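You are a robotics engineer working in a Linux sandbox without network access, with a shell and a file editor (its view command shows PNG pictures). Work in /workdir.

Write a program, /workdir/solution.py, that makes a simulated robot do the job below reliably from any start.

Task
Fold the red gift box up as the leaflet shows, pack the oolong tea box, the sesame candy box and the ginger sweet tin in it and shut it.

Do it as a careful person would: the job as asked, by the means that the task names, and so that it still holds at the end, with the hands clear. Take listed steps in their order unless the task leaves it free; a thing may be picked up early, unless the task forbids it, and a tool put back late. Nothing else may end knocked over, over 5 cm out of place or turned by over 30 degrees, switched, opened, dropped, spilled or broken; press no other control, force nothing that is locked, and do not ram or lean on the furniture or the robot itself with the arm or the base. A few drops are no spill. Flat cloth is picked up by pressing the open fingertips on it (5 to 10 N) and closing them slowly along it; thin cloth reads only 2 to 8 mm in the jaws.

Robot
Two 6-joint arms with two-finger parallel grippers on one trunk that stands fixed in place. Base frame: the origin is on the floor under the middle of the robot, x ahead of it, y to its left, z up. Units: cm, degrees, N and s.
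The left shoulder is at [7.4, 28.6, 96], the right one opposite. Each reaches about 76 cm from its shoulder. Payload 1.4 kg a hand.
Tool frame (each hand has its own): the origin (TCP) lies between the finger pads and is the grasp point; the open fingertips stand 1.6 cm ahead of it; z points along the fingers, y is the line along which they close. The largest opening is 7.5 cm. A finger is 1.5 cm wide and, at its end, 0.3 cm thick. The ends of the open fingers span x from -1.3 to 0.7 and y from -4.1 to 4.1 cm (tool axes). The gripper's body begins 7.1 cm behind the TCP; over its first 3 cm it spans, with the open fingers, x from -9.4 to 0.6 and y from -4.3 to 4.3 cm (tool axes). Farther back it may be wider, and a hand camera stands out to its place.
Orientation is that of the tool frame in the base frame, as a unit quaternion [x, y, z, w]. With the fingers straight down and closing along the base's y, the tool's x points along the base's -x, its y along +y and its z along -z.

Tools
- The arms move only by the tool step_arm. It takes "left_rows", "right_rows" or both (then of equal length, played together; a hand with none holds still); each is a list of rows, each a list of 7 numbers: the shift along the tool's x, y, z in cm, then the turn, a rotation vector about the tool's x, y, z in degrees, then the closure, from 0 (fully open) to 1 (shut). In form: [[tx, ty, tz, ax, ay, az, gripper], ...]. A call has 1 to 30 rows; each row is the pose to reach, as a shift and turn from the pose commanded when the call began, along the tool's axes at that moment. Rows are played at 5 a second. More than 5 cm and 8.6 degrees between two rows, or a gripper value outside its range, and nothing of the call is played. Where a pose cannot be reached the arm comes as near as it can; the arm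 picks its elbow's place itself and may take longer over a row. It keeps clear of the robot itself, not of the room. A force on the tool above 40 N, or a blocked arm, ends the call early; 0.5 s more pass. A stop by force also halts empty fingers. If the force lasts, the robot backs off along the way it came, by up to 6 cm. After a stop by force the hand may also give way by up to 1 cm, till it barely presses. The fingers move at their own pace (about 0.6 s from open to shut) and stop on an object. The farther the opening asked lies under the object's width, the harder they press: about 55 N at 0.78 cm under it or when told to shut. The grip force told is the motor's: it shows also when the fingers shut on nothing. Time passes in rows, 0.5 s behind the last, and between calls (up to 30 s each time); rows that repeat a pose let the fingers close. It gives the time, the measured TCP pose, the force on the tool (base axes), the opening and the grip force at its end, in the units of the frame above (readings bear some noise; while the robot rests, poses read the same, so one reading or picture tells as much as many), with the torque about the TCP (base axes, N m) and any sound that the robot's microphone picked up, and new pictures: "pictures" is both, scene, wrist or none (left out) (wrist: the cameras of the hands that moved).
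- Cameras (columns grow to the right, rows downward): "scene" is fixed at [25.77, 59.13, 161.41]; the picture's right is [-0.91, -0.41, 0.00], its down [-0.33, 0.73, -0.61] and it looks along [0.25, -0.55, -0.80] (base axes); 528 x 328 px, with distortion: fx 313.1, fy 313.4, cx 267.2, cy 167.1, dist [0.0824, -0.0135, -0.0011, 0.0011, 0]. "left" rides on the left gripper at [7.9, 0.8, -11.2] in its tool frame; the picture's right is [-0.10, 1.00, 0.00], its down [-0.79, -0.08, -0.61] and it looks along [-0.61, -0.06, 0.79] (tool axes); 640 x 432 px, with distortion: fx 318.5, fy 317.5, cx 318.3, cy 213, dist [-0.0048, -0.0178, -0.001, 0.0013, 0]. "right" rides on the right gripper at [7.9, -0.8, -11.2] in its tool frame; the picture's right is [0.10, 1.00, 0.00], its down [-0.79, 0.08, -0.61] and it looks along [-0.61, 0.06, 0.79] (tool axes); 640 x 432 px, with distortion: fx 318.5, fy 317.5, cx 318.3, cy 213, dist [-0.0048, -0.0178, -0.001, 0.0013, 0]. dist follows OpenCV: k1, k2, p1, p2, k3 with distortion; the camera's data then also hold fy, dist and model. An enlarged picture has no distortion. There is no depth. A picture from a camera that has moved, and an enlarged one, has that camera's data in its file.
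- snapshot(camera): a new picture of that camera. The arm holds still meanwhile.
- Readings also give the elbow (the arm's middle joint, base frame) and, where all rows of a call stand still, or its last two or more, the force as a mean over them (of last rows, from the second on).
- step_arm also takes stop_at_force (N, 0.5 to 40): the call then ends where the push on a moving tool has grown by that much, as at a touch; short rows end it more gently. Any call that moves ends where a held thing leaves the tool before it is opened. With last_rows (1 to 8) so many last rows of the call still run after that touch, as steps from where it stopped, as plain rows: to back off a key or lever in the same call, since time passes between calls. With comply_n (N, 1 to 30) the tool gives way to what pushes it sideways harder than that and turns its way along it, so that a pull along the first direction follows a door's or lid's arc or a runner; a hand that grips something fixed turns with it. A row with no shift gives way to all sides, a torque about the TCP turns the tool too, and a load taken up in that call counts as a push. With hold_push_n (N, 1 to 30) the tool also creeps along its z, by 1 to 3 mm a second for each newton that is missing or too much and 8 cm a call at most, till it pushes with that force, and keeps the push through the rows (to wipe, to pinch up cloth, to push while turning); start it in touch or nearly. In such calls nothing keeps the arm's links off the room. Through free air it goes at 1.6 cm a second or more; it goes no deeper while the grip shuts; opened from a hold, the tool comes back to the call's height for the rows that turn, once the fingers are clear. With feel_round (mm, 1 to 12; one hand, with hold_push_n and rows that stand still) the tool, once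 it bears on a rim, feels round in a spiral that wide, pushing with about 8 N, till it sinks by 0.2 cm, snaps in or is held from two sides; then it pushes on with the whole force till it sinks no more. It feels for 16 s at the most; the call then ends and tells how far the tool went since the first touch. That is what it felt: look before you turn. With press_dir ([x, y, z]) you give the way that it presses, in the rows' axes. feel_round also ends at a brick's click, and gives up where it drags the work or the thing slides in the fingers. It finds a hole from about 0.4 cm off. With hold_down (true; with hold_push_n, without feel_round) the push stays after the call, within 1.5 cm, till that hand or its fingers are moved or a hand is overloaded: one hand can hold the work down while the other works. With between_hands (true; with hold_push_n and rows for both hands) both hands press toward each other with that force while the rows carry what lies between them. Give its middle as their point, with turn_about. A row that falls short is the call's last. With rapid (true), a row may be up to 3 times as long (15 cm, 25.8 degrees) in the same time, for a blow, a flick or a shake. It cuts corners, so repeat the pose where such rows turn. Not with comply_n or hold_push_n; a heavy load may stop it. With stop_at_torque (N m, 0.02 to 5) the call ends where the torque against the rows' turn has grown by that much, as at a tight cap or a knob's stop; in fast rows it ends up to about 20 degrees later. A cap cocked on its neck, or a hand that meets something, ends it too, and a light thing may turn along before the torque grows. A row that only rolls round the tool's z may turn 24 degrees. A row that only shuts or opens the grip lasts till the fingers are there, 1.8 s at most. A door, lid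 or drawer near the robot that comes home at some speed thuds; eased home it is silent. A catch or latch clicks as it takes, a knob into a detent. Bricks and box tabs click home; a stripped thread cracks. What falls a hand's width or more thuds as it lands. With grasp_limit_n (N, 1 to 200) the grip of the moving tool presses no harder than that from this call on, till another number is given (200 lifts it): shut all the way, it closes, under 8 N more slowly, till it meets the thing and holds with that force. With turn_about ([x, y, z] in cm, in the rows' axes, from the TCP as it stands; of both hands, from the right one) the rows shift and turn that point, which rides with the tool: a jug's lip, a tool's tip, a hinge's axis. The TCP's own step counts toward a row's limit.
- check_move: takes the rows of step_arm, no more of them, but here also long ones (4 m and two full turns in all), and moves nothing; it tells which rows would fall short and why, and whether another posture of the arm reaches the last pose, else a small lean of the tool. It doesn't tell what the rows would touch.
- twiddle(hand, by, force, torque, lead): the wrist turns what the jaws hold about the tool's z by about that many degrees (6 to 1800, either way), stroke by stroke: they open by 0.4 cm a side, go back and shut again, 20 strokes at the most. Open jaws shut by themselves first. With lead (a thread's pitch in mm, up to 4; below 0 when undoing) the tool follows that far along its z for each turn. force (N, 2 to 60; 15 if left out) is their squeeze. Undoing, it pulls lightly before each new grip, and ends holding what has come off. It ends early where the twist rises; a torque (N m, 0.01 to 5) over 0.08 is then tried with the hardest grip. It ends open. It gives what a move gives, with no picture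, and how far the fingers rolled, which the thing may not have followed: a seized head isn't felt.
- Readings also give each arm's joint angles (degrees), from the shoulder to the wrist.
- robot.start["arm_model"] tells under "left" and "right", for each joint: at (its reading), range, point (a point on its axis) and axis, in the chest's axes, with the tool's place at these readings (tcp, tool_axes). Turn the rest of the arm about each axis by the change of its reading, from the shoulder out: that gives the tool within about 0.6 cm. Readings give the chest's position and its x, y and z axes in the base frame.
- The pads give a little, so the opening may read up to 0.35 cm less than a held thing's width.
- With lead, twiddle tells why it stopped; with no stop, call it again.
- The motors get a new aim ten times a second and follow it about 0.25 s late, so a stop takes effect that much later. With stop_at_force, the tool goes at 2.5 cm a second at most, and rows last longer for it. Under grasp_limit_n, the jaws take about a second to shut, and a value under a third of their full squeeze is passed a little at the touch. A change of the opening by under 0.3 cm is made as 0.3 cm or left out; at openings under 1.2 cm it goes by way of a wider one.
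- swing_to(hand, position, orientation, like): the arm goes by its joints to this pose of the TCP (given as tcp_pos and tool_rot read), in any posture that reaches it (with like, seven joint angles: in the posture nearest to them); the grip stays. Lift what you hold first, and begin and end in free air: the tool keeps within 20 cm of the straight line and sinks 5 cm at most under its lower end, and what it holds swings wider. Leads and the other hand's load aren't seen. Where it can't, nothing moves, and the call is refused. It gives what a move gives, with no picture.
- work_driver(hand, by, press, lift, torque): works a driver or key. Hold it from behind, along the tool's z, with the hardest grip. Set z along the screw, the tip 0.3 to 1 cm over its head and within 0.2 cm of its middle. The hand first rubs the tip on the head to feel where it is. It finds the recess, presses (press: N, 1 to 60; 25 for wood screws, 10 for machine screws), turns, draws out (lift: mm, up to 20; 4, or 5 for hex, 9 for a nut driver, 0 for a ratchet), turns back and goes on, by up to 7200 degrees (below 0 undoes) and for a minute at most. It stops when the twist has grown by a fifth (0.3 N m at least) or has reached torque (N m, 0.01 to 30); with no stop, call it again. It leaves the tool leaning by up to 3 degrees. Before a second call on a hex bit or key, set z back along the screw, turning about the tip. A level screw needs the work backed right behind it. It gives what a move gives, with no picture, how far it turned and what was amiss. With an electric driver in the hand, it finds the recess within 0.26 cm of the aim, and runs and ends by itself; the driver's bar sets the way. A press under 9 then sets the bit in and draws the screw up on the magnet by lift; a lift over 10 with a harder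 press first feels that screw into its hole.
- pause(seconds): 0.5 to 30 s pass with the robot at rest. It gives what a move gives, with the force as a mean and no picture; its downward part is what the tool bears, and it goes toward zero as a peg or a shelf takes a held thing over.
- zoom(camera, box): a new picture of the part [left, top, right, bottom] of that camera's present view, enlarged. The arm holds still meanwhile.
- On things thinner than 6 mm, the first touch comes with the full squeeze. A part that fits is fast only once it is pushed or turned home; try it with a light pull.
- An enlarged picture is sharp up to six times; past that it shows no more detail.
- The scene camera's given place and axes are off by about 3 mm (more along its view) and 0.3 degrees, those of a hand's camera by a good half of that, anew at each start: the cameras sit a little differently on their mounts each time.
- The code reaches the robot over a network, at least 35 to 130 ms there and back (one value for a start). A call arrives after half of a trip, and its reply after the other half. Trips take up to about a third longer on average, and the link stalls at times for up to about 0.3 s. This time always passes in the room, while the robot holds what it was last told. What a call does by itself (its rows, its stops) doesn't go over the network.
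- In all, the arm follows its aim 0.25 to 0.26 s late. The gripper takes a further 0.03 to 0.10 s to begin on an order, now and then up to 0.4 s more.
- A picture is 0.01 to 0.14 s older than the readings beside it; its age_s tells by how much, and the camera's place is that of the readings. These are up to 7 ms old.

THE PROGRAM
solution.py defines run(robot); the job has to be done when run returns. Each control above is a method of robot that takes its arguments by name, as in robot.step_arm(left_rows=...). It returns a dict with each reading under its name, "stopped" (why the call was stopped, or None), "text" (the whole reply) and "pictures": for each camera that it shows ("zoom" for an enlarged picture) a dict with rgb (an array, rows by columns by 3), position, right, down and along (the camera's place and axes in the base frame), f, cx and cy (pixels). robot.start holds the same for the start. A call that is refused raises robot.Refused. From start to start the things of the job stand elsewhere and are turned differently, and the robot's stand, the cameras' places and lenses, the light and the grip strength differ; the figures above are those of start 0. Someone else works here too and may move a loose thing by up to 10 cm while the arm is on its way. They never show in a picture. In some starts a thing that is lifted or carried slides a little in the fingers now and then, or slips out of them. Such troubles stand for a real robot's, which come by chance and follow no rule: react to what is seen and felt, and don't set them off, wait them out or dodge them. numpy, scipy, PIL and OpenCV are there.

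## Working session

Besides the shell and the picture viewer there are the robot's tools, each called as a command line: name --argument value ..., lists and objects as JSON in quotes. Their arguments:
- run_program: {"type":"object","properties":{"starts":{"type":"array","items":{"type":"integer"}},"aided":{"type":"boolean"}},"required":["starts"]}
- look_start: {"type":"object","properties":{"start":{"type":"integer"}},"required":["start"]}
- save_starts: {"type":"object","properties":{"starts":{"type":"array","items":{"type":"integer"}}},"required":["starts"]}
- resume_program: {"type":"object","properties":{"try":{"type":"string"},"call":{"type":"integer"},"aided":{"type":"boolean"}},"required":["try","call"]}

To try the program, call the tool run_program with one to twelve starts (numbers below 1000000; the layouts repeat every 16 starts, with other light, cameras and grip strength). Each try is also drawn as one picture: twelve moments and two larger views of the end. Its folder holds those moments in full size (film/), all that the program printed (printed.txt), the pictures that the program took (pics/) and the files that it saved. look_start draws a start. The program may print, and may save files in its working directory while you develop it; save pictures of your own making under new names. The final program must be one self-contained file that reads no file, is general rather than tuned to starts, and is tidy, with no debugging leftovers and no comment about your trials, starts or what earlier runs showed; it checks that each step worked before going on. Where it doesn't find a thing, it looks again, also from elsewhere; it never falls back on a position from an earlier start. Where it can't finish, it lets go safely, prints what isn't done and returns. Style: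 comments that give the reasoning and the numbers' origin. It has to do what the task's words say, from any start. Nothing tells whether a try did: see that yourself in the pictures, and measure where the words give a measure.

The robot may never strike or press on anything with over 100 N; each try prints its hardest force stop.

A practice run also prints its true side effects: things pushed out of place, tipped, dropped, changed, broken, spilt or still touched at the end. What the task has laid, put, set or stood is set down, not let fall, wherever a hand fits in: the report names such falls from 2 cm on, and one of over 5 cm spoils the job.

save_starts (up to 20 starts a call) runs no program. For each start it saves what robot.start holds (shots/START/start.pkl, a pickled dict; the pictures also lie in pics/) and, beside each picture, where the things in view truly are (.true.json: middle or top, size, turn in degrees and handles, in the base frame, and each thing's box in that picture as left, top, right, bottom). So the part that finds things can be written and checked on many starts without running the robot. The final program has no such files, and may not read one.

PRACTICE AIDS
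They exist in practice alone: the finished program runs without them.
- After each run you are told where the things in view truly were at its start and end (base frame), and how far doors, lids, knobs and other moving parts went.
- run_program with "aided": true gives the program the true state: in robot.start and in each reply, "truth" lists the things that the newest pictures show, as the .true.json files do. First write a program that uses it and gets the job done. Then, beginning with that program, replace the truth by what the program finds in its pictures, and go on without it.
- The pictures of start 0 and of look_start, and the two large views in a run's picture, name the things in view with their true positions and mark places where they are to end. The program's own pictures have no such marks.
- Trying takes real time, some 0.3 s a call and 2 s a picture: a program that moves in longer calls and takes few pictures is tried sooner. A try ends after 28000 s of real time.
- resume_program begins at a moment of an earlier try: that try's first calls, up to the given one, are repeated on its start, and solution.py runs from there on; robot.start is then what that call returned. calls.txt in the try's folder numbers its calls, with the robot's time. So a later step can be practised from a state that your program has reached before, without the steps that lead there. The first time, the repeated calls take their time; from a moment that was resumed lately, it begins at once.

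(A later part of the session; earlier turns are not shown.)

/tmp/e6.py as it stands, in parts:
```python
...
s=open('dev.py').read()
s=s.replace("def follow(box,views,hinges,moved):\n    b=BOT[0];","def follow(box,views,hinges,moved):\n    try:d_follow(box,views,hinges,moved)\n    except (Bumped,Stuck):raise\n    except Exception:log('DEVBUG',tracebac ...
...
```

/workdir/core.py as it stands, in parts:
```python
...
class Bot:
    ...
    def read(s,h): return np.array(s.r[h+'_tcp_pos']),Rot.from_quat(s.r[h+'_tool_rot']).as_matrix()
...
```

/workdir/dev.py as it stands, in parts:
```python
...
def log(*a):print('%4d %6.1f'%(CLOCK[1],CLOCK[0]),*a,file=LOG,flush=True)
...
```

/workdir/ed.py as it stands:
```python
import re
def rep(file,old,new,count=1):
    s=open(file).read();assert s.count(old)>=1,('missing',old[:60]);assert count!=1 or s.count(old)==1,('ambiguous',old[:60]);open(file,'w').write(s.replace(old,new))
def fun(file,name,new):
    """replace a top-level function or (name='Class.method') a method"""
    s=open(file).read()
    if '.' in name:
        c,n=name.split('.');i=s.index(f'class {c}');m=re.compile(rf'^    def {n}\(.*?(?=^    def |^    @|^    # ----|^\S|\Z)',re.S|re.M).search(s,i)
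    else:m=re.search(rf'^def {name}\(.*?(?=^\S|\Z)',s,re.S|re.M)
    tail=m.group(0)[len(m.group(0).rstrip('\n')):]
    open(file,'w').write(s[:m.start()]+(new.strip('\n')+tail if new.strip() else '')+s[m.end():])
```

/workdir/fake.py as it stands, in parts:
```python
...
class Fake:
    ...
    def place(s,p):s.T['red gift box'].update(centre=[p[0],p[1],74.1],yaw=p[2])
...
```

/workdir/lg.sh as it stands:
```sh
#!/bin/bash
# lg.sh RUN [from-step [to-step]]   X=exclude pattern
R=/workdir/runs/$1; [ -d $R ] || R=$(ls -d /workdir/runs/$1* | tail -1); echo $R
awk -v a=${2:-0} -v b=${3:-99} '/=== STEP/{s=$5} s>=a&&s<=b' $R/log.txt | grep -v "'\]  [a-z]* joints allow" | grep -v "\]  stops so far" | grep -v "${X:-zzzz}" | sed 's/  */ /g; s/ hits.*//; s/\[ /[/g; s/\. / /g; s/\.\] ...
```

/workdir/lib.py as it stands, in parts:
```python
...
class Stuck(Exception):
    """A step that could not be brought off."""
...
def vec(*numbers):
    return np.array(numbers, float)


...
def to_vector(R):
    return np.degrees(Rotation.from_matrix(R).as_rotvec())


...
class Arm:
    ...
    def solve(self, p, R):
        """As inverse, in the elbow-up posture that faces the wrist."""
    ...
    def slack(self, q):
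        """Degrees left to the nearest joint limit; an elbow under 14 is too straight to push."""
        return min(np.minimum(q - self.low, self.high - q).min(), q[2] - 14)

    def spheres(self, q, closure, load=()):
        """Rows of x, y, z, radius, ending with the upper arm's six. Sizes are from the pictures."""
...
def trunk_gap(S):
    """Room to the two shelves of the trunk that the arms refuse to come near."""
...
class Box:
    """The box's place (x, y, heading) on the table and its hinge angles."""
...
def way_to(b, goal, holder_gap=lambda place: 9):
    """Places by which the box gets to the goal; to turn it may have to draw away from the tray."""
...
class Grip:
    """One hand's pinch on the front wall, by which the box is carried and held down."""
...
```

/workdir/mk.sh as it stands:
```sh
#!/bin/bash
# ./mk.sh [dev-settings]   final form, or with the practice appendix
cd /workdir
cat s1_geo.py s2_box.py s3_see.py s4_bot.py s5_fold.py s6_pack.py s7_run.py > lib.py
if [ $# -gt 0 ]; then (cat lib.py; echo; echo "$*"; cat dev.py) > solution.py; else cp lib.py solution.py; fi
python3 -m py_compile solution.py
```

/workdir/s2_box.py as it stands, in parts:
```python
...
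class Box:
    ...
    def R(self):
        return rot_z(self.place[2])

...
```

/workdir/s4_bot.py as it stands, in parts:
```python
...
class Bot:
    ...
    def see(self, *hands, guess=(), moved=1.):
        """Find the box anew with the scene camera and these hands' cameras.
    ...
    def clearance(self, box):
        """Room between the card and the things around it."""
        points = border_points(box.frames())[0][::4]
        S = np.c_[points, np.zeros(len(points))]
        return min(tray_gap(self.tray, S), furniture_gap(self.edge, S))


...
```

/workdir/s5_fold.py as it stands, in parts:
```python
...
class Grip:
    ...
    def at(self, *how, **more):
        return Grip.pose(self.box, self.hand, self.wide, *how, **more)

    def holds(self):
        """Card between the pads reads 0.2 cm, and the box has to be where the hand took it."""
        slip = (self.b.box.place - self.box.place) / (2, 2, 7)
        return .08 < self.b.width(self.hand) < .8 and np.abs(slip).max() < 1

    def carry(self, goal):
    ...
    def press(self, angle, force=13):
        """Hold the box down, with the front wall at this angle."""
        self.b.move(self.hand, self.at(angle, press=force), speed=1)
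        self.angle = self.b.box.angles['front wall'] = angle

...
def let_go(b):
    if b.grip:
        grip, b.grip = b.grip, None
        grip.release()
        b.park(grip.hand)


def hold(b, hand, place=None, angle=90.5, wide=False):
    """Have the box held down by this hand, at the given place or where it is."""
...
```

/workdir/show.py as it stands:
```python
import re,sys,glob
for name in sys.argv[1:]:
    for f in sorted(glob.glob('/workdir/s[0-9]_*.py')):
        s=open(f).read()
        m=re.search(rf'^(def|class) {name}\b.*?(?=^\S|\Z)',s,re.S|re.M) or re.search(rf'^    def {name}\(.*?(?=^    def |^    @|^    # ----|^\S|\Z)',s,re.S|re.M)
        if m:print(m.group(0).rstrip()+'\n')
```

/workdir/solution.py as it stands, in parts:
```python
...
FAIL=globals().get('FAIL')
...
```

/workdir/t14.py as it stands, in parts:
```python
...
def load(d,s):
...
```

```bash
cd /workdir && for d in runs/096_*; do echo "== $d"; grep -E " ! " $d/log.txt | grep -v "joints allow\|stops so far" | sed 's/  */ /g' | awk '{$1="";$2="";print}' | sed -E 's/row [0-9]+//g; s/short by.*//; s/up to ([0-9]+) N/\1N/; s/hand out of reach, approached as far as the arm can//' | cut -c1-100 | sort | uniq -c | sort -rn | head -7; done
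```

```text
== runs/096_start169
      1   ! close_hem:2106 ['r'] stopped in  (right hand): the held thing left the tool; the commanded pose 
      1   ! click_side:2131 ['r'] heard: click, click
      1   ! click_side:2131 ['l'] heard: click, click
== runs/096_start170
      1   ! click_side:2131 ['r'] heard: click, click
      1   ! click_side:2131 ['l'] heard: click, click
== runs/096_start171
      1   ! close_hem:2106 ['r'] stopped in  (right hand): the held thing left the tool; the commanded pose 
      1   ! click_side:2131 ['r'] heard: click, click
      1   ! click_side:2131 ['l'] heard: click, click
== runs/096_start172
      1   ! slacken:2095 ['r'] heard: click, click
      1   ! slacken:2095 ['l'] heard: click, click
== runs/096_start173
      1   ! slacken:2095 ['l'] heard: click, click
      1   ! close_hem:2106 ['l'] stopped in  (left hand): the held thing left the tool; the commanded pose i
      1   ! click_side:2131 ['r'] heard: click, click
== runs/096_start174
      1   ! slacken:2095 ['l'] heard: click, click
      1   ! close_hem:2106 ['r'] stopped in  (right hand): the held thing left the tool; the commanded pose 
      1   ! click_side:2131 ['r'] heard: click, click
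== runs/096_start175
      1   ! close_hem:2106 ['r'] stopped in  (right hand): the held thing left the tool; the commanded pose 
      1   ! close_hem:2106 ['l'] stopped in  (left hand): the held thing left the tool; the commanded pose i
      1   ! click_side:2131 ['r'] heard: click, click
      1   ! click_side:2131 ['l'] heard: click, click
== runs/096_start176
      1   ! pick:2605 ['r'] stopped in  (right hand): the held thing left the tool; the commanded pose is no
      1   ! click_side:2131 ['r'] heard: click, click
      1   ! click_side:2131 ['l'] heard: click, click
== runs/096_start177
      1   ! close_lid:2281 ['l'] stopped in  (left hand): the held thing left the tool; the commanded pose i
      1   ! close_hem:2106 ['l'] stopped in  (left hand): the held thing left the tool; the commanded pose i
      1   ! click_side:2131 ['r'] heard: click, click
      1   ! click_side:2131 ['l'] heard: click, click
== runs/096_start178
     40   ! carry:1393 ['l'] left :  (: the arm would meet the robot's body; 
     12   ! release:1411 ['l'] left :  (: the arm would meet the robot's body; 
     11   ! press:1401 ['l'] left :  (: the arm would meet the robot's body; 
      1   ! __init__:1357 ['l'] left :  (: joint 6 at its end (1 is at the shoulder); 
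== runs/096_start179
      1   ! slacken:2095 ['l'] heard: click, click
      1   ! close_hem:2106 ['r'] stopped in  (right hand): the held thing left the tool; the commanded pose 
      1   ! click_side:2131 ['r'] heard: click, click
== runs/096_start180
      1   ! close_hem:2106 ['r'] stopped in  (right hand): the held thing left the tool; the commanded pose 
      1   ! close_hem:2106 ['l'] stopped in  (left hand): the held thing left the tool; the commanded pose i
      1   ! click_side:2131 ['r'] heard: click, click
      1   ! click_side:2131 ['l'] heard: click, click
```

```bash
cd /workdir && N=400 W=165 X="zzzz" ./lg.sh 096_start178 2 3 | grep -v learn | awk '$1>=228 && $1<=304' | awk '!(/ ! / && c++%8)' | head -60; sed -n '/^class Grip/,/^def hold/p' s5_fold.py; sed -n '/    def best_place/,/^    def \|^def /p' s4_bot.py; python3 show.py end_ears
```

```text
228  go overfold_back:1686 l tip [-5.4 2.5 2.8] goal [-5 2.1 3.5] F [0.8 9 16.6] w 0.00 g 36
231  see overfold_back:1691 [44.8 14.4 3.1] err [-0 0.1 0.4] front=68(72) back=148(150) lid=-3(-4) Lbackear=-26(-33) Lfrontear=-14(-10) Rbackear=-26(-33)
232  go overfold_back:1699 l tip [-5.5 2.4 2.8] goal [-5 2.1 3.5] F [-0.6 8.5 14.6] w 0.00 g 36
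234  go bend_lid_back:1708 l tip [-5.5 2.4 2 ] goal [-5.5 2.2 2.4] F [2.5 2.1 17.6] w 0.00 g 35
235  go bend_lid_back:1711 r tip [-5.1 -9.6 0.8] goal [-5 -9.5 1.5] F [2.2 1.2 -1.4] w 0.00 g 42
236  go bend_lid_back:1711 r tip [-5.1 -10.6 4.5] goal [-5 -10.5 5 ] F [1.1 1 -0.7] w 0.00 g 42
237  go bend_lid_back:1711 r tip [-5.1 -8.9 7.9] goal [-5 -8.5 8.5] F [0.8 0.2 -0.6] w 0.00 g 42
238  go bend_lid_back:1711 r tip [-5.1 -4.8 11.2] goal [-5 -4.5 11 ] F [-2 -3.7 -2.1] w 0.00 g 42
240  go bend_lid_back:1714 r tip [-4.8 -15.8 6.7] goal [-5 -16 7] F [0.9 0.4 -2.3] w 0.00 g 42
241  go ease_off:1519 l tip [-5.1 8.2 5.3] goal [-5 8.2 5.2] F [-1.7 -1.4 1.1] w 0.00 g 35
242  go fold_back:1736 l tip [-5.2 14.5 9.8] goal [-5 14.7 10.1] F [0.5 -0.6 -1.3] w 0.00 g 35
245  see fold_back:1737 [44.8 13.3 5.8] err [-0 0 0.1] front=73(73) back=94(94) lid=-21(-20) Lbackear=-41(-42) Lfrontear=-14(-10) Rbackear=-41(-42)
246  go back_wall:1785 r tip [-16.9 -41.8 20.2] goal [-16.6 -41.7 20.3] F [1.3 0.4 -0.3] w 0.00 g 42
247  go back_wall:1785 l tip [-10.2 25.8 20.3] goal [-10.1 26.4 20.3] F [-1.4 0.2 -1.4] w 0.00 g 35
247  === STEP 3 end_ears right real 658
247  place end_ears:2166 [42.5 22 -89 ]
249  go __init__:1357 l tip [-5.8 -9.6 10.6] goal [-6.6 -11 10.8] F [-0.4 -0.6 0.9] w 4.44 g 0
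251  see __init__:1357 [44.8 13.3 5.9] err [-0 -0 0.1] front=73(73)
252  go __init__:1359 l tip [-5.7 -7.6 3.6] goal [-5.6 -7.4 3.5] F [-0.4 -0.1 1.7] w 4.44 g 0
253  go __init__:1360 l tip [-5.8 -7.4 3.5] goal [-5.6 -7.4 3.5] F [-0.3 -2.2 0.2] w 0.21 g 58
254  ! carry:1393 ['l'] left hand out of reach, approached as far as the arm can: row 12 (row 12: the arm would meet the robot's body; short by 0.3 cm and 2.0 degree
262  ! carry:1393 ['l'] left hand out of reach, approached as far as the arm can: row 1 (row 1: the arm would meet the robot's body; short by 1.3 cm and 6.0 degrees)
270  ! carry:1393 ['l'] left hand out of reach, approached as far as the arm can: row 1 (row 1: the arm would meet the robot's body; short by 1.5 cm and 8.0 degrees)
278  ! carry:1393 ['l'] left hand out of reach, approached as far as the arm can: row 1 (row 1: the arm would meet the robot's body; short by 1.5 cm and 8.0 degrees)
286  ! carry:1393 ['l'] left hand out of reach, approached as far as the arm can: row 1 (row 1: the arm would meet the robot's body; short by 1.5 cm and 8.0 degrees)
293  go carry:1393 l tip [-11 1.8 3.6] goal [-8.3 15.1 3.6] F [0.3 -1.9 1.6] w 0.21 g 58
294  ! press:1401 ['l'] left hand out of reach, approached as far as the arm can: row 1 (row 1: the arm would meet the robot's body; short by 0.5 cm and 8.0 degrees)
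302  ! press:1401 ['l'] left hand out of reach, approached as far as the arm can: row 1 (row 1: the arm would meet the robot's body; short by 0.6 cm and 8.0 degrees)
304  go press:1401 l tip [-6.9 -6.9 3.6] goal [-5.6 -6.9 3.6] F [2 -0.1 0.8] w 0.21 g 58
class Grip:
    """One hand's pinch on the front wall, by which the box is carried and held down."""

    def __init__(self, b, hand, wide):
        self.b, self.hand, self.wide = b, hand, wide
        b.approach(hand, lambda: Grip.pose(b.box, hand, wide, min(90, b.angle('front wall')), 12, .4), 'front wall')
        self.box, self.angle = b.box.copy(), min(90, b.angle('front wall'))
        b.move(hand, self.at(self.angle, 9, .4), self.at(self.angle, closure=.4), speed=2)
        b.move(hand, self.at(self.angle), self.at(self.angle), grasp_limit_n=45)

    @staticmethod
    def pose(box, hand, wide, angle=90, radius=4.8, closure=1, press=0, lift=0):
        """The hand leans toward its own end of the box; `wide` leaves the room over the box free."""
        s = END[hand]
        x, lean = (4.5, 47) if wide else (6.5, 34) if hand == 'left' else (5.5, 25)
        R = box.R @ rot_x(90 - angle) @ rot_y(s * lean) @ aimed(0, 0, 90 - 90 * s)
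        place = vec(s * x, -DEPTH - radius * cos(angle), HALF_CARD + lift + radius * sin(angle))
        return Goal(box.origin + box.R @ place, R, closure, vec(0, 0, -press) if press else None)

    def at(self, *how, **more):
        return Grip.pose(self.box, self.hand, self.wide, *how, **more)

    def holds(self):
        """Card between the pads reads 0.2 cm, and the box has to be where the hand took it."""
        slip = (self.b.box.place - self.box.place) / (2, 2, 7)
        return .08 < self.b.width(self.hand) < .8 and np.abs(slip).max() < 1

    def carry(self, goal):
        b, arm = self.b, self.b.arm[self.hand]

        def holder_gap(place):
            pose = Grip.pose(Box(place), self.hand, self.wide, self.angle)
            q, miss = arm.solve(pose.p, pose.R)
            return min(arm.slack(q) / 3 - 2 * miss, trunk_gap(arm.spheres(q, 1)) + 1.5)

        slip, goals = self.box.place - b.box.place, []
        for place in way_to(b, goal, holder_gap):
            start = self.box.place
            for self.box.place in np.linspace(start, place + slip, int(np.abs((place - start) / (2, 2, 5)).max()) + 2)[1:]:
                goals.append(self.at(self.angle, lift=.15))
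        b.relax(self.hand)
        b.move(self.hand, *goals, speed=1.5, turn=4)
        short = (goals[-1].p - b.pose(self.hand)[0])[:2]
        if np.linalg.norm(short) > 2.5:     # more than the arm's usual lag: it has not got there
            self.box.place[:2] -= short
        b.box.place = self.box.place - slip

    def press(self, angle, force=13):
        """Hold the box down, with the front wall at this angle."""
        self.b.move(self.hand, self.at(angle, press=force), speed=1)
        self.angle = self.b.box.angles['front wall'] = angle

    def stand(self):
        """Bring the front wall exactly upright."""
        self.b.track(self.hand, self.at(max(self.angle, 86), press=5), self.at(90, press=5), speed=1)
        self.press(90, 14)

    def release(self):
        b, hand = self.b, self.hand
        b.track(hand, self.at(max(self.angle, 86), press=5), self.at(89, press=5), speed=1)
        b.relax(hand)
        b.move(hand, self.at(89))
        b.move(hand, self.at(89, closure=.4), self.at(89, closure=.4))
        b.move(hand, self.at(87, 12, .4), speed=2)


def let_go(b):
    if b.grip:
        grip, b.grip = b.grip, None
        grip.release()
        b.park(grip.hand)


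def hold(b, hand, place=None, angle=90.5, wide=False):
    def best_place(self, usual, keys, least_x=0):
        """A place for the box near the usual one, on the table and clear of the tray, at which
        the key poses (hand, goal at the box's present place) are well within reach."""
        B, origin = self.box.R, self.box.origin
        keys = [(self.arm[h], B.T @ (p - origin), B.T @ R, g.closure or 0) for h, g in keys for p, R in [self.aim(h, g)]]

        def cost(place):
            box = Box(place, self.box.angles)
            corners = box.corners()
            gaps = [self.clearance(box), corners[:4, 0].min() - self.edge + 1, place[0] - least_x + 2]
            for arm, p, R, closure in keys:
                q, miss = arm.solve(box.origin + box.R @ p, box.R @ R)
                S = arm.spheres(q, closure)
                gaps += [arm.slack(q) / 5 - 2 * miss, trunk_gap(S) + .5, tray_gap(self.tray, S) + .5]
            return (np.maximum(2 - np.array(gaps), 0) ** 2).sum() + .01 * (((place - usual) / (1, 1, 1.5)) ** 2).sum()

        return descend(cost, usual, np.diag([1, 1, 3]), (4, 2, 1))

    def clearance(self, box):
def end_ears(b, hand):
    """While the first ears are folded the front wall leans outward, to give the hand room."""
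    usual, angle = (RIGHT_PLACE, 81) if hand == 'right' else (LEFT_PLACE, 90.5)
    place = b.best_place(usual, side_keys(b, hand))
    if b.grip:
        hold(b, b.grip.hand, place)
    hold(b, OTHER[hand], place, angle)
    fold_ears(b, hand)
```

```bash
cd /workdir && python3 show.py way_to; sed -n '/    def move(/,/^    def track/p' s4_bot.py | head -90; sed -n '/    def go(/,/^    def /p' s4_bot.py | head -5; for d in runs/09[156]_*; do grep -m1 -A3 "=== STEP 3" $d/log.txt | grep "see\|place" | sed 's/  */ /g' | cut -c1-70 | tr '\n' ' '; grep -c "carry:.*robot's body" $d/log.txt | sed "s|^|${d:5} |"; done
```

```text
def way_to(b, goal, holder_gap=lambda place: 9):
    """Places by which the box gets to the goal; to turn it may have to draw away from the tray."""
    start = b.box.place

    def gap(place):
        return min(b.clearance(Box(place, b.box.angles)), holder_gap(place))

    def tightest(way):
        legs = zip([start] + way, way)
        return min(gap(p) for a, c in legs for p in np.linspace(a, c, int(np.abs((c - a) / (3, 3, 8)).max()) + 2))

    enough = min(2.5, gap(start), gap(goal)) - .3
    ways = [[goal]]
    for dy in (0, 3, 6, 9, 12):
        for x in (start[0], goal[0], goal[0] + 2, goal[0] - 4):
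            y = max(start[1], goal[1]) + dy
            ways.append([vec(x, y, start[2]), vec(x, y, goal[2]), goal])
    gaps = []
    for way in ways:
        gaps.append(tightest(way))
        if gaps[-1] >= enough:
            break
    return ways[np.argmax(gaps)]

    def move(self, hand, *goals, **options):
        return self.go({hand: goals}, **options)

    def track(self, hand, *goals, free=None, **options):
    def go(self, goals, speed=3., turn=8., **options):
        """Move one or both hands through their lists of goals; gives the replies' text."""
        rows = {h: self.rows(h, goals[h], speed, turn) for h in goals}
        count = max(map(len, rows.values()))
        rows = {h: r + r[-1:] * (count - len(r)) for h, r in rows.items()}
 410 556.7 place end_ears:2149 [ 43.5 26. -89. ]  414 565.8 see __init__:1357 [41.2 18.3 3.8] err [ 0.1 0. -0.5] front= 091_start129 0
 283 488.4 place end_ears:2149 [ 42.5 22. -89. ]  287 498.3 see __init__:1357 [43.9 12.1 6. ] err [ 0. -0. -0.] front=7 091_start130 0
 217 365.3 place end_ears:2149 [ 42.5 24. -89. ]  221 375.5 see __init__:1357 [45.4 15.6 10. ] err [ 0.4 0. -0. ] front 091_start131 0
 305 468.6 place end_ears:2149 [ 42.5 22. -89. ]  309 478.7 see __init__:1357 [44.1 12.6 3.3] err [ 0.2 -0. -0.4] front 091_start132 0
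 325 534.2 place end_ears:2149 [ 42.5 22. -89. ]  329 543.2 see __init__:1357 [43.6 12.2 9.5] err [-0.2 0.1 -0.3] front 091_start133 0
 277 458.1 place end_ears:2149 [ 42.5 22. -89. ]  281 466.6 see __init__:1357 [43.6 14.5 4. ] err [-0.1 0.1 0. ] front= 091_start134 0
 331 504.6 place end_ears:2149 [ 42.5 22. -89. ]  335 514.6 see __init__:1357 [48.3 11.2 7.3] err [ 0.1 -0. -0.3] front 091_start135 0
 244 422.5 place end_ears:2149 [ 42.5 25. -89. ]  248 431.1 see __init__:1357 [43.1 18.2 4. ] err [ 0.1 -0.2 -0.1] fron 091_start136 0
 245 432.1 place end_ears:2149 [ 42.5 22. -89. ]  249 440.8 see __init__:1357 [44.5 14.2 3.4] err [ 0.1 -0.1 0.1] front 091_start137 0
 278 434.6 place end_ears:2149 [ 42.5 22. -89. ]  282 444.6 see __init__:1357 [43.8 13.4 5.7] err [-0. 0.1 -0.6] front= 091_start138 0
 256 422.1 place end_ears:2149 [ 42.5 22. -89. ]  260 430.8 see __init__:1357 [44.7 11.4 6. ] err [ 0.1 -0.2 0.1] front 091_start139 0
 271 439.8 place end_ears:2149 [ 42.5 22. -89. ]  275 448.6 see __init__:1357 [43.6 13.1 5.1] err [-0. -0. 0.] front=72 091_start140 0
 305 509.4 place end_ears:2166 [ 42.5 22. -89. ]  309 519.2 see __init__:1357 [43.6 12.3 5.4] err [ 0. 0.1 -1. ] front= 095_start146 0
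 235 410.8 place end_ears:2166 [ 42.5 22. -89. ]  239 419.5 see __init__:1357 [43.5 16.5 2.7] err [ 0. -0.1 0.3] front= 095_start153 0
 296 498.6 place end_ears:2166 [ 42.5 22. -89. ]  300 506.9 see __init__:1357 [43.5 13.8 1.7] err [-0.1 0.1 0.2] front= 095_start154 0
 263 424.8 place end_ears:2166 [ 42.5 22. -89. ]  267 433.6 see __init__:1357 [45.2 12. 9.8] err [ 0. -0. -0.7] front=7 095_start155 0
 285 460.1 place end_ears:2166 [ 42.5 22. -89. ]  289 469.1 see __init__:1357 [44. 12.2 4.6] err [-0. 0.1 0.8] front=71 095_start156 0
 285 465.6 place end_ears:2166 [ 42.5 23. -89. ]  289 474.5 see __init__:1357 [43.1 17.7 5.9] err [-0. 0.1 -0.3] front= 095_start157 0
 327 499.4 place end_ears:2166 [ 42.5 22. -89. ]  331 509.6 see __init__:1357 [43.8 12.5 4.9] err [-0.1 -0.2 0.6] front 095_start158 0
 191 358.8 place end_ears:2166 [ 42.5 22. -89. ]  195 367.6 see __init__:1357 [44.9 13.2 7.7] err [-0. 0. 0.2] front=72 095_start159 0
 206 369.1 place end_ears:2166 [ 42.5 22. -89. ]  210 379.3 see __init__:1357 [44.3 11.8 7.7] err [ 0.1 -0.2 0.1] front 095_start160 0
 412 612.2 place end_ears:2166 [ 41.5 25. -89. ]  416 620.8 see __init__:1357 [41.4 19.1 -6.2] err [0. 0.1 0.2] front=7 095_start161 0
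 205 380.9 place end_ears:2166 [ 41.5 24. -89. ]  209 390.1 see __init__:1357 [43.9 15.7 9.7] err [ 0. -0.2 -0.2] front 095_start163 0
 271 414.2 place end_ears:2166 [ 42.5 22. -89. ]  275 422.5 see __init__:1357 [42.9 17.7 1.7] err [0.1 0.1 0.3] front=7 095_start168 0
 261 447.0 place end_ears:2166 [ 42.5 22. -89. ]  265 455.7 see __init__:1357 [43.5 15.2 8.2] err [ 0.1 -0.2 0.1] front 096_start169 0
 252 434.1 place end_ears:2166 [ 42.5 22. -89. ]  256 444.2 see __init__:1357 [43.2 13.6 1.7] err [ 0. -0. -0.5] front= 096_start170 0
 296 481.6 place end_ears:2166 [ 42.5 22. -89. ]  300 490.4 see __init__:1357 [45.4 14.3 1.6] err [0. 0. 0.2] front=72( 096_start171 0
 263 434.1 place end_ears:2166 [ 42.5 22. -89. ]  267 442.9 see __init__:1357 [43.7 12.5 4.4] err [-0.1 -0.1 0.6] front 096_start172 0
 233 425.0 place end_ears:2166 [ 43.5 25. -89. ]  237 433.7 see __init__:1357 [43. 19. -2.1] err [-0.1 0.1 -0.6] front= 096_start173 0
 317 492.5 place end_ears:2166 [ 42.5 22. -89. ]  321 502.5 see __init__:1357 [43.4 11.9 3.1] err [0.1 0. 0.1] front=72 096_start174 0
 234 437.8 place end_ears:2166 [ 42.5 22. -89. ]  238 446.6 see __init__:1357 [44.9 14.4 8.2] err [ 0. -0. -0.4] front= 096_start175 0
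 208 383.0 place end_ears:2166 [ 42.5 22. -89. ]  212 392.8 see __init__:1357 [44.1 12.4 4.4] err [ 0.1 -0. 0.4] front= 096_start176 0
 350 548.8 place end_ears:2166 [ 42.5 26. -89. ]  354 557.5 see __init__:1357 [42. 18.5 -1.8] err [-0. 0. 0.6] front=70 096_start177 0
 247 416.0 place end_ears:2166 [ 42.5 22. -89. ]  251 425.5 see __init__:1357 [44.8 13.3 5.9] err [-0. -0. 0.1] front=7 096_start178 40
 218 398.8 place end_ears:2166 [ 41.5 25. -89. ]  222 407.5 see __init__:1357 [45.4 18.7 7. ] err [ 0. 0.1 -0.3] front= 096_start179 0
 286 438.8 place end_ears:2166 [ 42.5 22. -89. ]  290 449.1 see __init__:1357 [44.8 12.3 5.5] err [ 0.8 -0.2 -0.9] fron 096_start180 0
```

```bash
cd /workdir && cat > t38.py <<'E'
from t14 import *
def run(d,start,goal,verbose=False):
    b=load(d,3);arm=b.arm['left'];b.box.place=vec(*start)
    def parts(place):
        pose=Grip.pose(Box(place),'left',False,73);q,miss=arm.solve(pose.p,pose.R)
        return b.clearance(Box(place,b.box.angles)),arm.slack(q)/3-2*miss,trunk_gap(arm.spheres(q,1))+1.5
    w=way_to(b,vec(*goal),lambda p:min(parts(p)[1:]))
    P=[p for a,c in zip([b.box.place]+w,w) for p in np.linspace(a,c,9)];G=np.array([parts(p) for p in P])
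    print(d[5:],start,[x.round().tolist() for x in w],G.min(0))
    if verbose:
        for p,g in zip(P,G):print('  ',p,g)
    return b
for d in sorted(glob.glob('runs/09[56]_*')):
    L=open(d+'/log.txt').read().split('=== STEP 3')[1]
    f=lambda s:[float(x) for x in s.split()]
    goal=f(re.search(r'place end_ears\S+ \[(.*?)\]',L).group(1));st=f(re.search(r'see __init__\S+ \[(.*?)\]',L).group(1))
    run(d,st,goal,d.endswith('178'))
E
python3 t38.py; sed -n '/    def clearance/,/^    def \|^def /p;/    def go(/,/^    def move/p' s4_bot.py; grep -m3 "carry:1393" runs/096_start178/log.txt | cut -c1-420
```

```text
095_start146 [43.6, 12.3, 5.4] [[42.0, 22.0, -89.0]] [6.3 5.2 1.4]
095_start153 [43.5, 16.5, 2.7] [[42.0, 22.0, -89.0]] [2.7 5.  1.4]
095_start154 [43.5, 13.8, 1.7] [[42.0, 22.0, -89.0]] [4.  5.2 1.4]
095_start155 [45.2, 12.0, 9.8] [[42.0, 22.0, -89.0]] [12.3  5.5  1.4]
095_start156 [44.0, 12.2, 4.6] [[42.0, 22.0, -89.0]] [10.2  5.3  1.4]
095_start157 [43.1, 17.7, 5.9] [[42.0, 23.0, -89.0]] [5.2 4.7 1.4]
095_start158 [43.8, 12.5, 4.9] [[42.0, 22.0, -89.0]] [2.8 5.3 1.4]
095_start159 [44.9, 13.2, 7.7] [[44.0, 22.0, 8.0], [44.0, 22.0, -89.0], [42.0, 22.0, -89.0]] [4.1 5.8 1.4]
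095_start160 [44.3, 11.8, 7.7] [[42.0, 22.0, -89.0]] [8.3 5.3 1.4]
095_start161 [41.4, 19.1, -6.2] [[42.0, 25.0, -89.0]] [1.8 2.9 1.4]
095_start163 [43.9, 15.7, 9.7] [[42.0, 24.0, -89.0]] [1.9 3.9 1.4]
095_start168 [42.9, 17.7, 1.7] [[42.0, 22.0, -89.0]] [3.9 4.8 1.4]
096_start169 [43.5, 15.2, 8.2] [[42.0, 22.0, -89.0]] [2.6 5.1 1.4]
096_start170 [43.2, 13.6, 1.7] [[42.0, 22.0, -89.0]] [4.3 5.2 1.4]
096_start171 [45.4, 14.3, 1.6] [[42.0, 22.0, -89.0]] [11.3  5.6  1.4]
096_start172 [43.7, 12.5, 4.4] [[42.0, 22.0, -89.0]] [10.3  5.2  1.4]
096_start173 [43.0, 19.0, -2.1] [[44.0, 25.0, -89.0]] [6.1 3.4 1.4]
096_start174 [43.4, 11.9, 3.1] [[42.0, 22.0, -89.0]] [3.1 5.3 1.4]
096_start175 [44.9, 14.4, 8.2] [[44.0, 22.0, 8.0], [44.0, 22.0, -89.0], [42.0, 22.0, -89.0]] [3.3 5.8 1.4]
096_start176 [44.1, 12.4, 4.4] [[42.0, 22.0, -89.0]] [8.5 5.3 1.4]
096_start177 [42.0, 18.5, -1.8] [[42.0, 26.0, -89.0]] [2.  2.3 1.4]
096_start178 [44.8, 13.3, 5.9] [[38.0, 22.0, 6.0], [38.0, 22.0, -89.0], [42.0, 22.0, -89.0]] [6.9 1.6 1.4]
   [44.8 13.3  5.9] [ 6.9 17.2  1.8]
   [44.  14.4  5.9] [ 7.7 17.2  1.5]
   [43.2 15.5  5.9] [ 8.5 17.2  1.4]
   [42.4 16.6  5.9] [ 9.3 17.2  1.4]
   [41.6 17.6  5.9] [10.1 17.3  1.4]
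   [40.9 18.7  5.9] [10.8 17.3  1.4]
   [40.1 19.8  5.9] [11.6 17.3  1.4]
   [39.3 20.9  5.9] [12.4 16.6  1.4]
   [38.5 22.   5.9] [13.2 15.4  1.4]
   [38.5 22.   5.9] [13.2 15.4  1.4]
   [38.5 22.  -6. ] [13.  11.6  1.4]
   [ 38.5  22.  -17.8] [12.9  8.   1.4]
   [ 38.5  22.  -29.7] [13.9  5.   1.4]
   [ 38.5  22.  -41.6] [15.7  2.7  1.4]
   [ 38.5  22.  -53.4] [12.3  1.6  1.4]
   [ 38.5  22.  -65.3] [11.4  2.   1.4]
   [ 38.5  22.  -77.1] [11.8  4.   1.7]
   [ 38.5  22.  -89. ] [11.2  5.2  2.4]
   [ 38.5  22.  -89. ] [11.2  5.2  2.4]
   [ 39.  22. -89.] [11.1  5.4  2.7]
   [ 39.5  22.  -89. ] [11.   5.5  3.1]
   [ 40.  22. -89.] [10.9  5.6  3.6]
   [ 40.5  22.  -89. ] [10.8  5.7  4. ]
   [ 41.  22. -89.] [10.8  5.8  4.4]
   [ 41.5  22.  -89. ] [10.8  5.8  4.8]
   [ 42.  22. -89.] [10.8  5.9  5.3]
   [ 42.5  22.  -89. ] [10.9  6.   5.7]
096_start179 [45.4, 18.7, 7.0] [[45.0, 28.0, 7.0], [45.0, 28.0, -89.0], [42.0, 25.0, -89.0]] [2.8 1.4 1.4]
096_start180 [44.8, 12.3, 5.5] [[38.0, 22.0, 6.0], [38.0, 22.0, -89.0], [42.0, 22.0, -89.0]] [8.9 1.6 1.4]
    def go(self, goals, speed=3., turn=8., **options):
        """Move one or both hands through their lists of goals; gives the replies' text."""
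        rows = {h: self.rows(h, goals[h], speed, turn) for h in goals}
        count = max(map(len, rows.values()))
        rows = {h: r + r[-1:] * (count - len(r)) for h, r in rows.items()}
        text = ''
        while count:
            done = self.play(rows, **options)
            rows, count = {h: r[done:] for h, r in rows.items()}, count - done
            text, stop = text + self.now['text'], self.now['stopped']
            if not stop:
                continue
            for h in END.keys() - rows.keys():      # the stop has ended the other hand's push
                if h in self.goal and self.goal[h].force is not None:
                    self.play({h: self.rows(h, [self.goal[h]], 1.5, 8)})
            if 'left the tool' not in stop:
                raise Bumped(text)
            if any(self.load[h] for h in rows):
                raise Dropped(text)
        return text

    def move(self, hand, *goals, **options):
    def clearance(self, box):
        """Room between the card and the things around it."""
        points = border_points(box.frames())[0][::4]
        S = np.c_[points, np.zeros(len(points))]
        return min(tray_gap(self.tray, S), furniture_gap(self.edge, S))


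def steps(a, b, speed, turn):
 254  434.3   ! carry:1393 ['l']  left hand out of reach, approached as far as the arm can: row 12 (row 12: the arm would meet the robot's body; short by 0.3 cm and 2.0 degrees)
 255  435.1   ! carry:1393 ['l']  left hand out of reach, approached as far as the arm can: row 1 (row 1: the arm would meet the robot's body; short by 0.7 cm and 4.0 degrees)
 256  435.9   ! carry:1393 ['l']  left hand out of reach, approached as far as the arm can: row 1 (row 1: the arm would meet the robot's body; short by 1.2 cm and 6.0 degrees)
```

```bash
cd /workdir && python3 - <<'E'
from ed import *
f=[x for x in ('s4_bot.py','s5_fold.py') if 'def way_to' in open(x).read()][0]
rep(f,'''    return ways[np.argmax(gaps)]
''','''    return next(way for way, room in zip(ways, gaps) if room > max(gaps) - .3)      # the plainest of the best
''')
rep('s5_fold.py','''        short = (goals[-1].p - b.pose(self.hand)[0])[:2]
        if np.linalg.norm(short) > 2.5:     # more than the arm's usual lag: it has not got there
            self.box.place[:2] -= short
''','''        p, R = b.pose(self.hand)
        turn = to_vector(R @ goals[-1].R.T)[2]
        if abs(turn) > 12:                  # more than the arm's usual lag: it has not got there
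            self.box.place[2] += turn
        short = (self.at(self.angle).p - p)[:2]
        if np.linalg.norm(short) > 2.5:
            self.box.place[:2] -= short
''')
fun('s5_fold.py','hold','''def hold(b, hand, place=None, angle=90.5, wide=False):
    """Have the box held down by this hand, at the given place or where it is."""
    def off():
        return 0 if place is None else np.abs((place - b.box.place) / (1, 1, 3)).max()

    if b.grip and (b.grip.hand, b.grip.wide) != (hand, wide):
        let_go(b)
    for tries in range(4):
        b.grip = b.grip or Grip(b, hand, wide)
        if b.grip.holds():
            far = off() > 1
            if far:
                b.grip.carry(place)
            b.grip.press(angle)
            b.see(moved=3 if far else 1)
        if not b.grip.holds():
            let_go(b)
            b.see(hand, guess={'front wall': (88, 8)}, moved=5)
        elif tries or off() < 6:
            return
    raise Stuck('the front wall slips out of the fingers')
''')
E
./mk.sh && python3 t38.py | grep -v "^  " | awk '{print $1,$5,$6,$7,$8,$9,$10,$11,$12,$13}' | grep -v "^[0-9_a-z]* \[\[4[0-9.]*, 2[0-9.]*, -89.0\]\]"; grep -n "    def see" -A32 s4_bot.py; python3 show.py to_vector; sed -n '/^class Box/,/def frames/p' s2_box.py
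```

```text
096_start179 [[45.0, 25.0, 7.0], [45.0, 25.0, -89.0], [42.0, 25.0, -89.0]]
317:    def see(self, *hands, guess=(), moved=1.):
318-        """Find the box anew with the scene camera and these hands' cameras.
319-
320-        `guess` gives, for each hinge that has been turned, about what it should read and by how
321-        much that may be off; `moved` tells by how many cm the box may have slid. The hand that
322-        holds the box looks into it too, but its offsets stay as they were when it took hold.
323-        """
324-        guess = dict(guess)
325-        holder = [self.grip.hand] if self.grip and guess and self.grip.hand not in hands else []
326-        for _ in range(2):      # a box that has been moved far may lie partly outside the zoom
327-            before = self.box.place.copy()
328-            self.box.angles.update({name: angle for name, (angle, _) in guess.items()})
329-            views = [self.zoom(self.box.corners())] + [self.view(h) for h in (*hands, *holder)]
330-            follow(self.box, views, {name: doubt for name, (_, doubt) in guess.items()}, moved)
331-            if np.abs((self.box.place - before) / (3, 3, 12)).max() < 1:
332-                break
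333-        for hand, view in zip(hands, views[1:]):
334-            self.learn(hand, view)
335-
336-    def approach(self, hand, goal, *hinges):
337-        """Travel to goal(), a place just off the box, and look, above all at these hinges; follow
338-        if the box has been moved."""
339-        for _ in range(3):
340-            self.travel(hand, goal())
341-            self.see(hand, guess={name: (self.angle(name), 6) for name in hinges})
342-            if np.linalg.norm(goal().p - self.goal[hand].p) < 2:
343-                break
344-
345-    # ---- where to work
346-
347-    def best_place(self, usual, keys, least_x=0):
348-        """A place for the box near the usual one, on the table and clear of the tray, at which
349-        the key poses (hand, goal at the box's present place) are well within reach."""
def to_vector(R):
    return np.degrees(Rotation.from_matrix(R).as_rotvec())

class Box:
    """The box's place (x, y, heading) on the table and its hinge angles."""

    def __init__(self, place, angles=()):
        self.place = np.array(place, float)
        self.angles = {**dict.fromkeys(HINGES, 0.), **dict(angles)}

    def copy(self):
        return Box(self.place, self.angles)

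    @property
    def R(self):
        return rot_z(self.place[2])

    @property
    def origin(self):
        return vec(*self.place[:2], TABLE)

    def frames(self):
```

```bash
cd /workdir && ./mk.sh && python3 dry.py 0 2 2>&1 | tail -4; wc solution.py; grep -niE "trial|start [0-9]|run [0-9]|debug|todo|pickle|open\(|earlier|truth|print\(" solution.py; python3 - <<'E'
import ast,re
s=open('solution.py').read();t=ast.parse(s)
names=[n.name for n in ast.walk(t) if isinstance(n,(ast.FunctionDef,ast.ClassDef))]+[x.id for n in t.body if isinstance(n,ast.Assign) for x in ast.walk(n.targets[0]) if isinstance(x,ast.Name)]
print([n for n in names if len(re.findall(r'\b'+n+r'\b',s))<2], max(map(len,s.split('\n'))))
E
python3 -m pyflakes solution.py 2>&1 | head; head -22 solution.py; cp solution.py old/solution_097.py
```

```text
0 calls 530 pics 146 t 1163 cpu 18 drags 1 [45. 13.  0.] [ 42.5  22.  -89. ] [ 42.8  12.  -89. ] [  41.   12. -122.] [ 42.5  12.  -91. ] [ 42.5  12.  -91. ] [ 40.  11. -91.] [(125, 20, -10, 20), (125, 25, 0, 25), (210, 15, 0, 15)]
    drag:1329lr trunk-0.2; __init__:1359l trunk-0.2; __init__:1360l trunk-0.2; carry:1393l trunk-0.1; press_lid:2304l trunk-0.2
2 calls 546 pics 154 t 1184 cpu 19 drags 3 [45. 13.  0.] [ 42.5  22.  -89. ] [ 42.8  12.  -89. ] [  41.   12. -122.] [ 42.5  12.  -91. ] [ 42.5  12.  -91. ] [ 40.  11. -91.] [(-164, 20, -10, 20), (-164, 25, 0, 25), (90, 15, 0, 15)]
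    drag:1329lr trunk-0.1; __init__:1359l trunk-0.2; __init__:1360l trunk-0.2; carry:1393l trunk-0.1; press_lid:2304l trunk-0.2
  2799  18806 136427 solution.py
114:            trials = [best + k * size * np.array(axis) for axis in axes for k in (1, -1)]
115:            costs = [cost(trial) for trial in trials]
118:            least, best = min(costs), trials[np.argmin(costs)]
664:        trial = Box(place, box.angles)
667:        refine(trial, views, hinges, moved, reaches, among=among)
669:                                 + [[(trial.angles[name] - box.angles[name]) / 4 for name in hinges]])
670:        score = sum(edge_score(view, trial.frames(), among, .1) for view in views) - 3 * strayed @ strayed
671:        score -= 5 * np.log1p((((trial.place - box.place) / (1, 1, 3) / max(moved, 1)) ** 2).sum())
672:        tried.append((score, trial, [(view.error, view.hits) for view in views]))
2792:        print('The box is folded, packed and shut.')
2795:        print(f'Giving up: {reason}. Not done: ' + '; '.join(step[0] for step in steps) + '.')
2799:            print('The hands could not be drawn back all the way.')
[] 143
python3.13: No module named pyflakes
"""Fold a flat roll-end gift box, pack three things in it and shut it.

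Box frame: the origin is the middle of the box's floor on the table, X runs along the box's length
(to the right, seen from the front wall), Y toward the lid and Z up. A hinge reads 0 when flat and
90 when folded as in the finished box. Lengths are in cm, angles in degrees and forces in N.

Creased card springs back: a crease held at an angle a for half a minute keeps about two thirds of
(a - 15), so every panel that has to stand by itself is folded to about 150.
"""
import contextlib
import itertools
import re

import cv2
import numpy as np
from scipy.optimize import least_squares
from scipy.spatial.transform import Rotation

TABLE = 74.0                            # height of the table top
END = {'left': -1, 'right': 1}          # sign of X at the end of the box that a hand works on
OTHER = {'left': 'right', 'right': 'left'}
BASE = {'left': np.array([6., 30]), 'right': np.array([6., -30])}   # each arm's first axis
```

```bash
cd /workdir && cmp solution.py old/solution_097.py && echo same && grep -c "FAIL\|TRUTH" solution.py
```

```text
same
0
```

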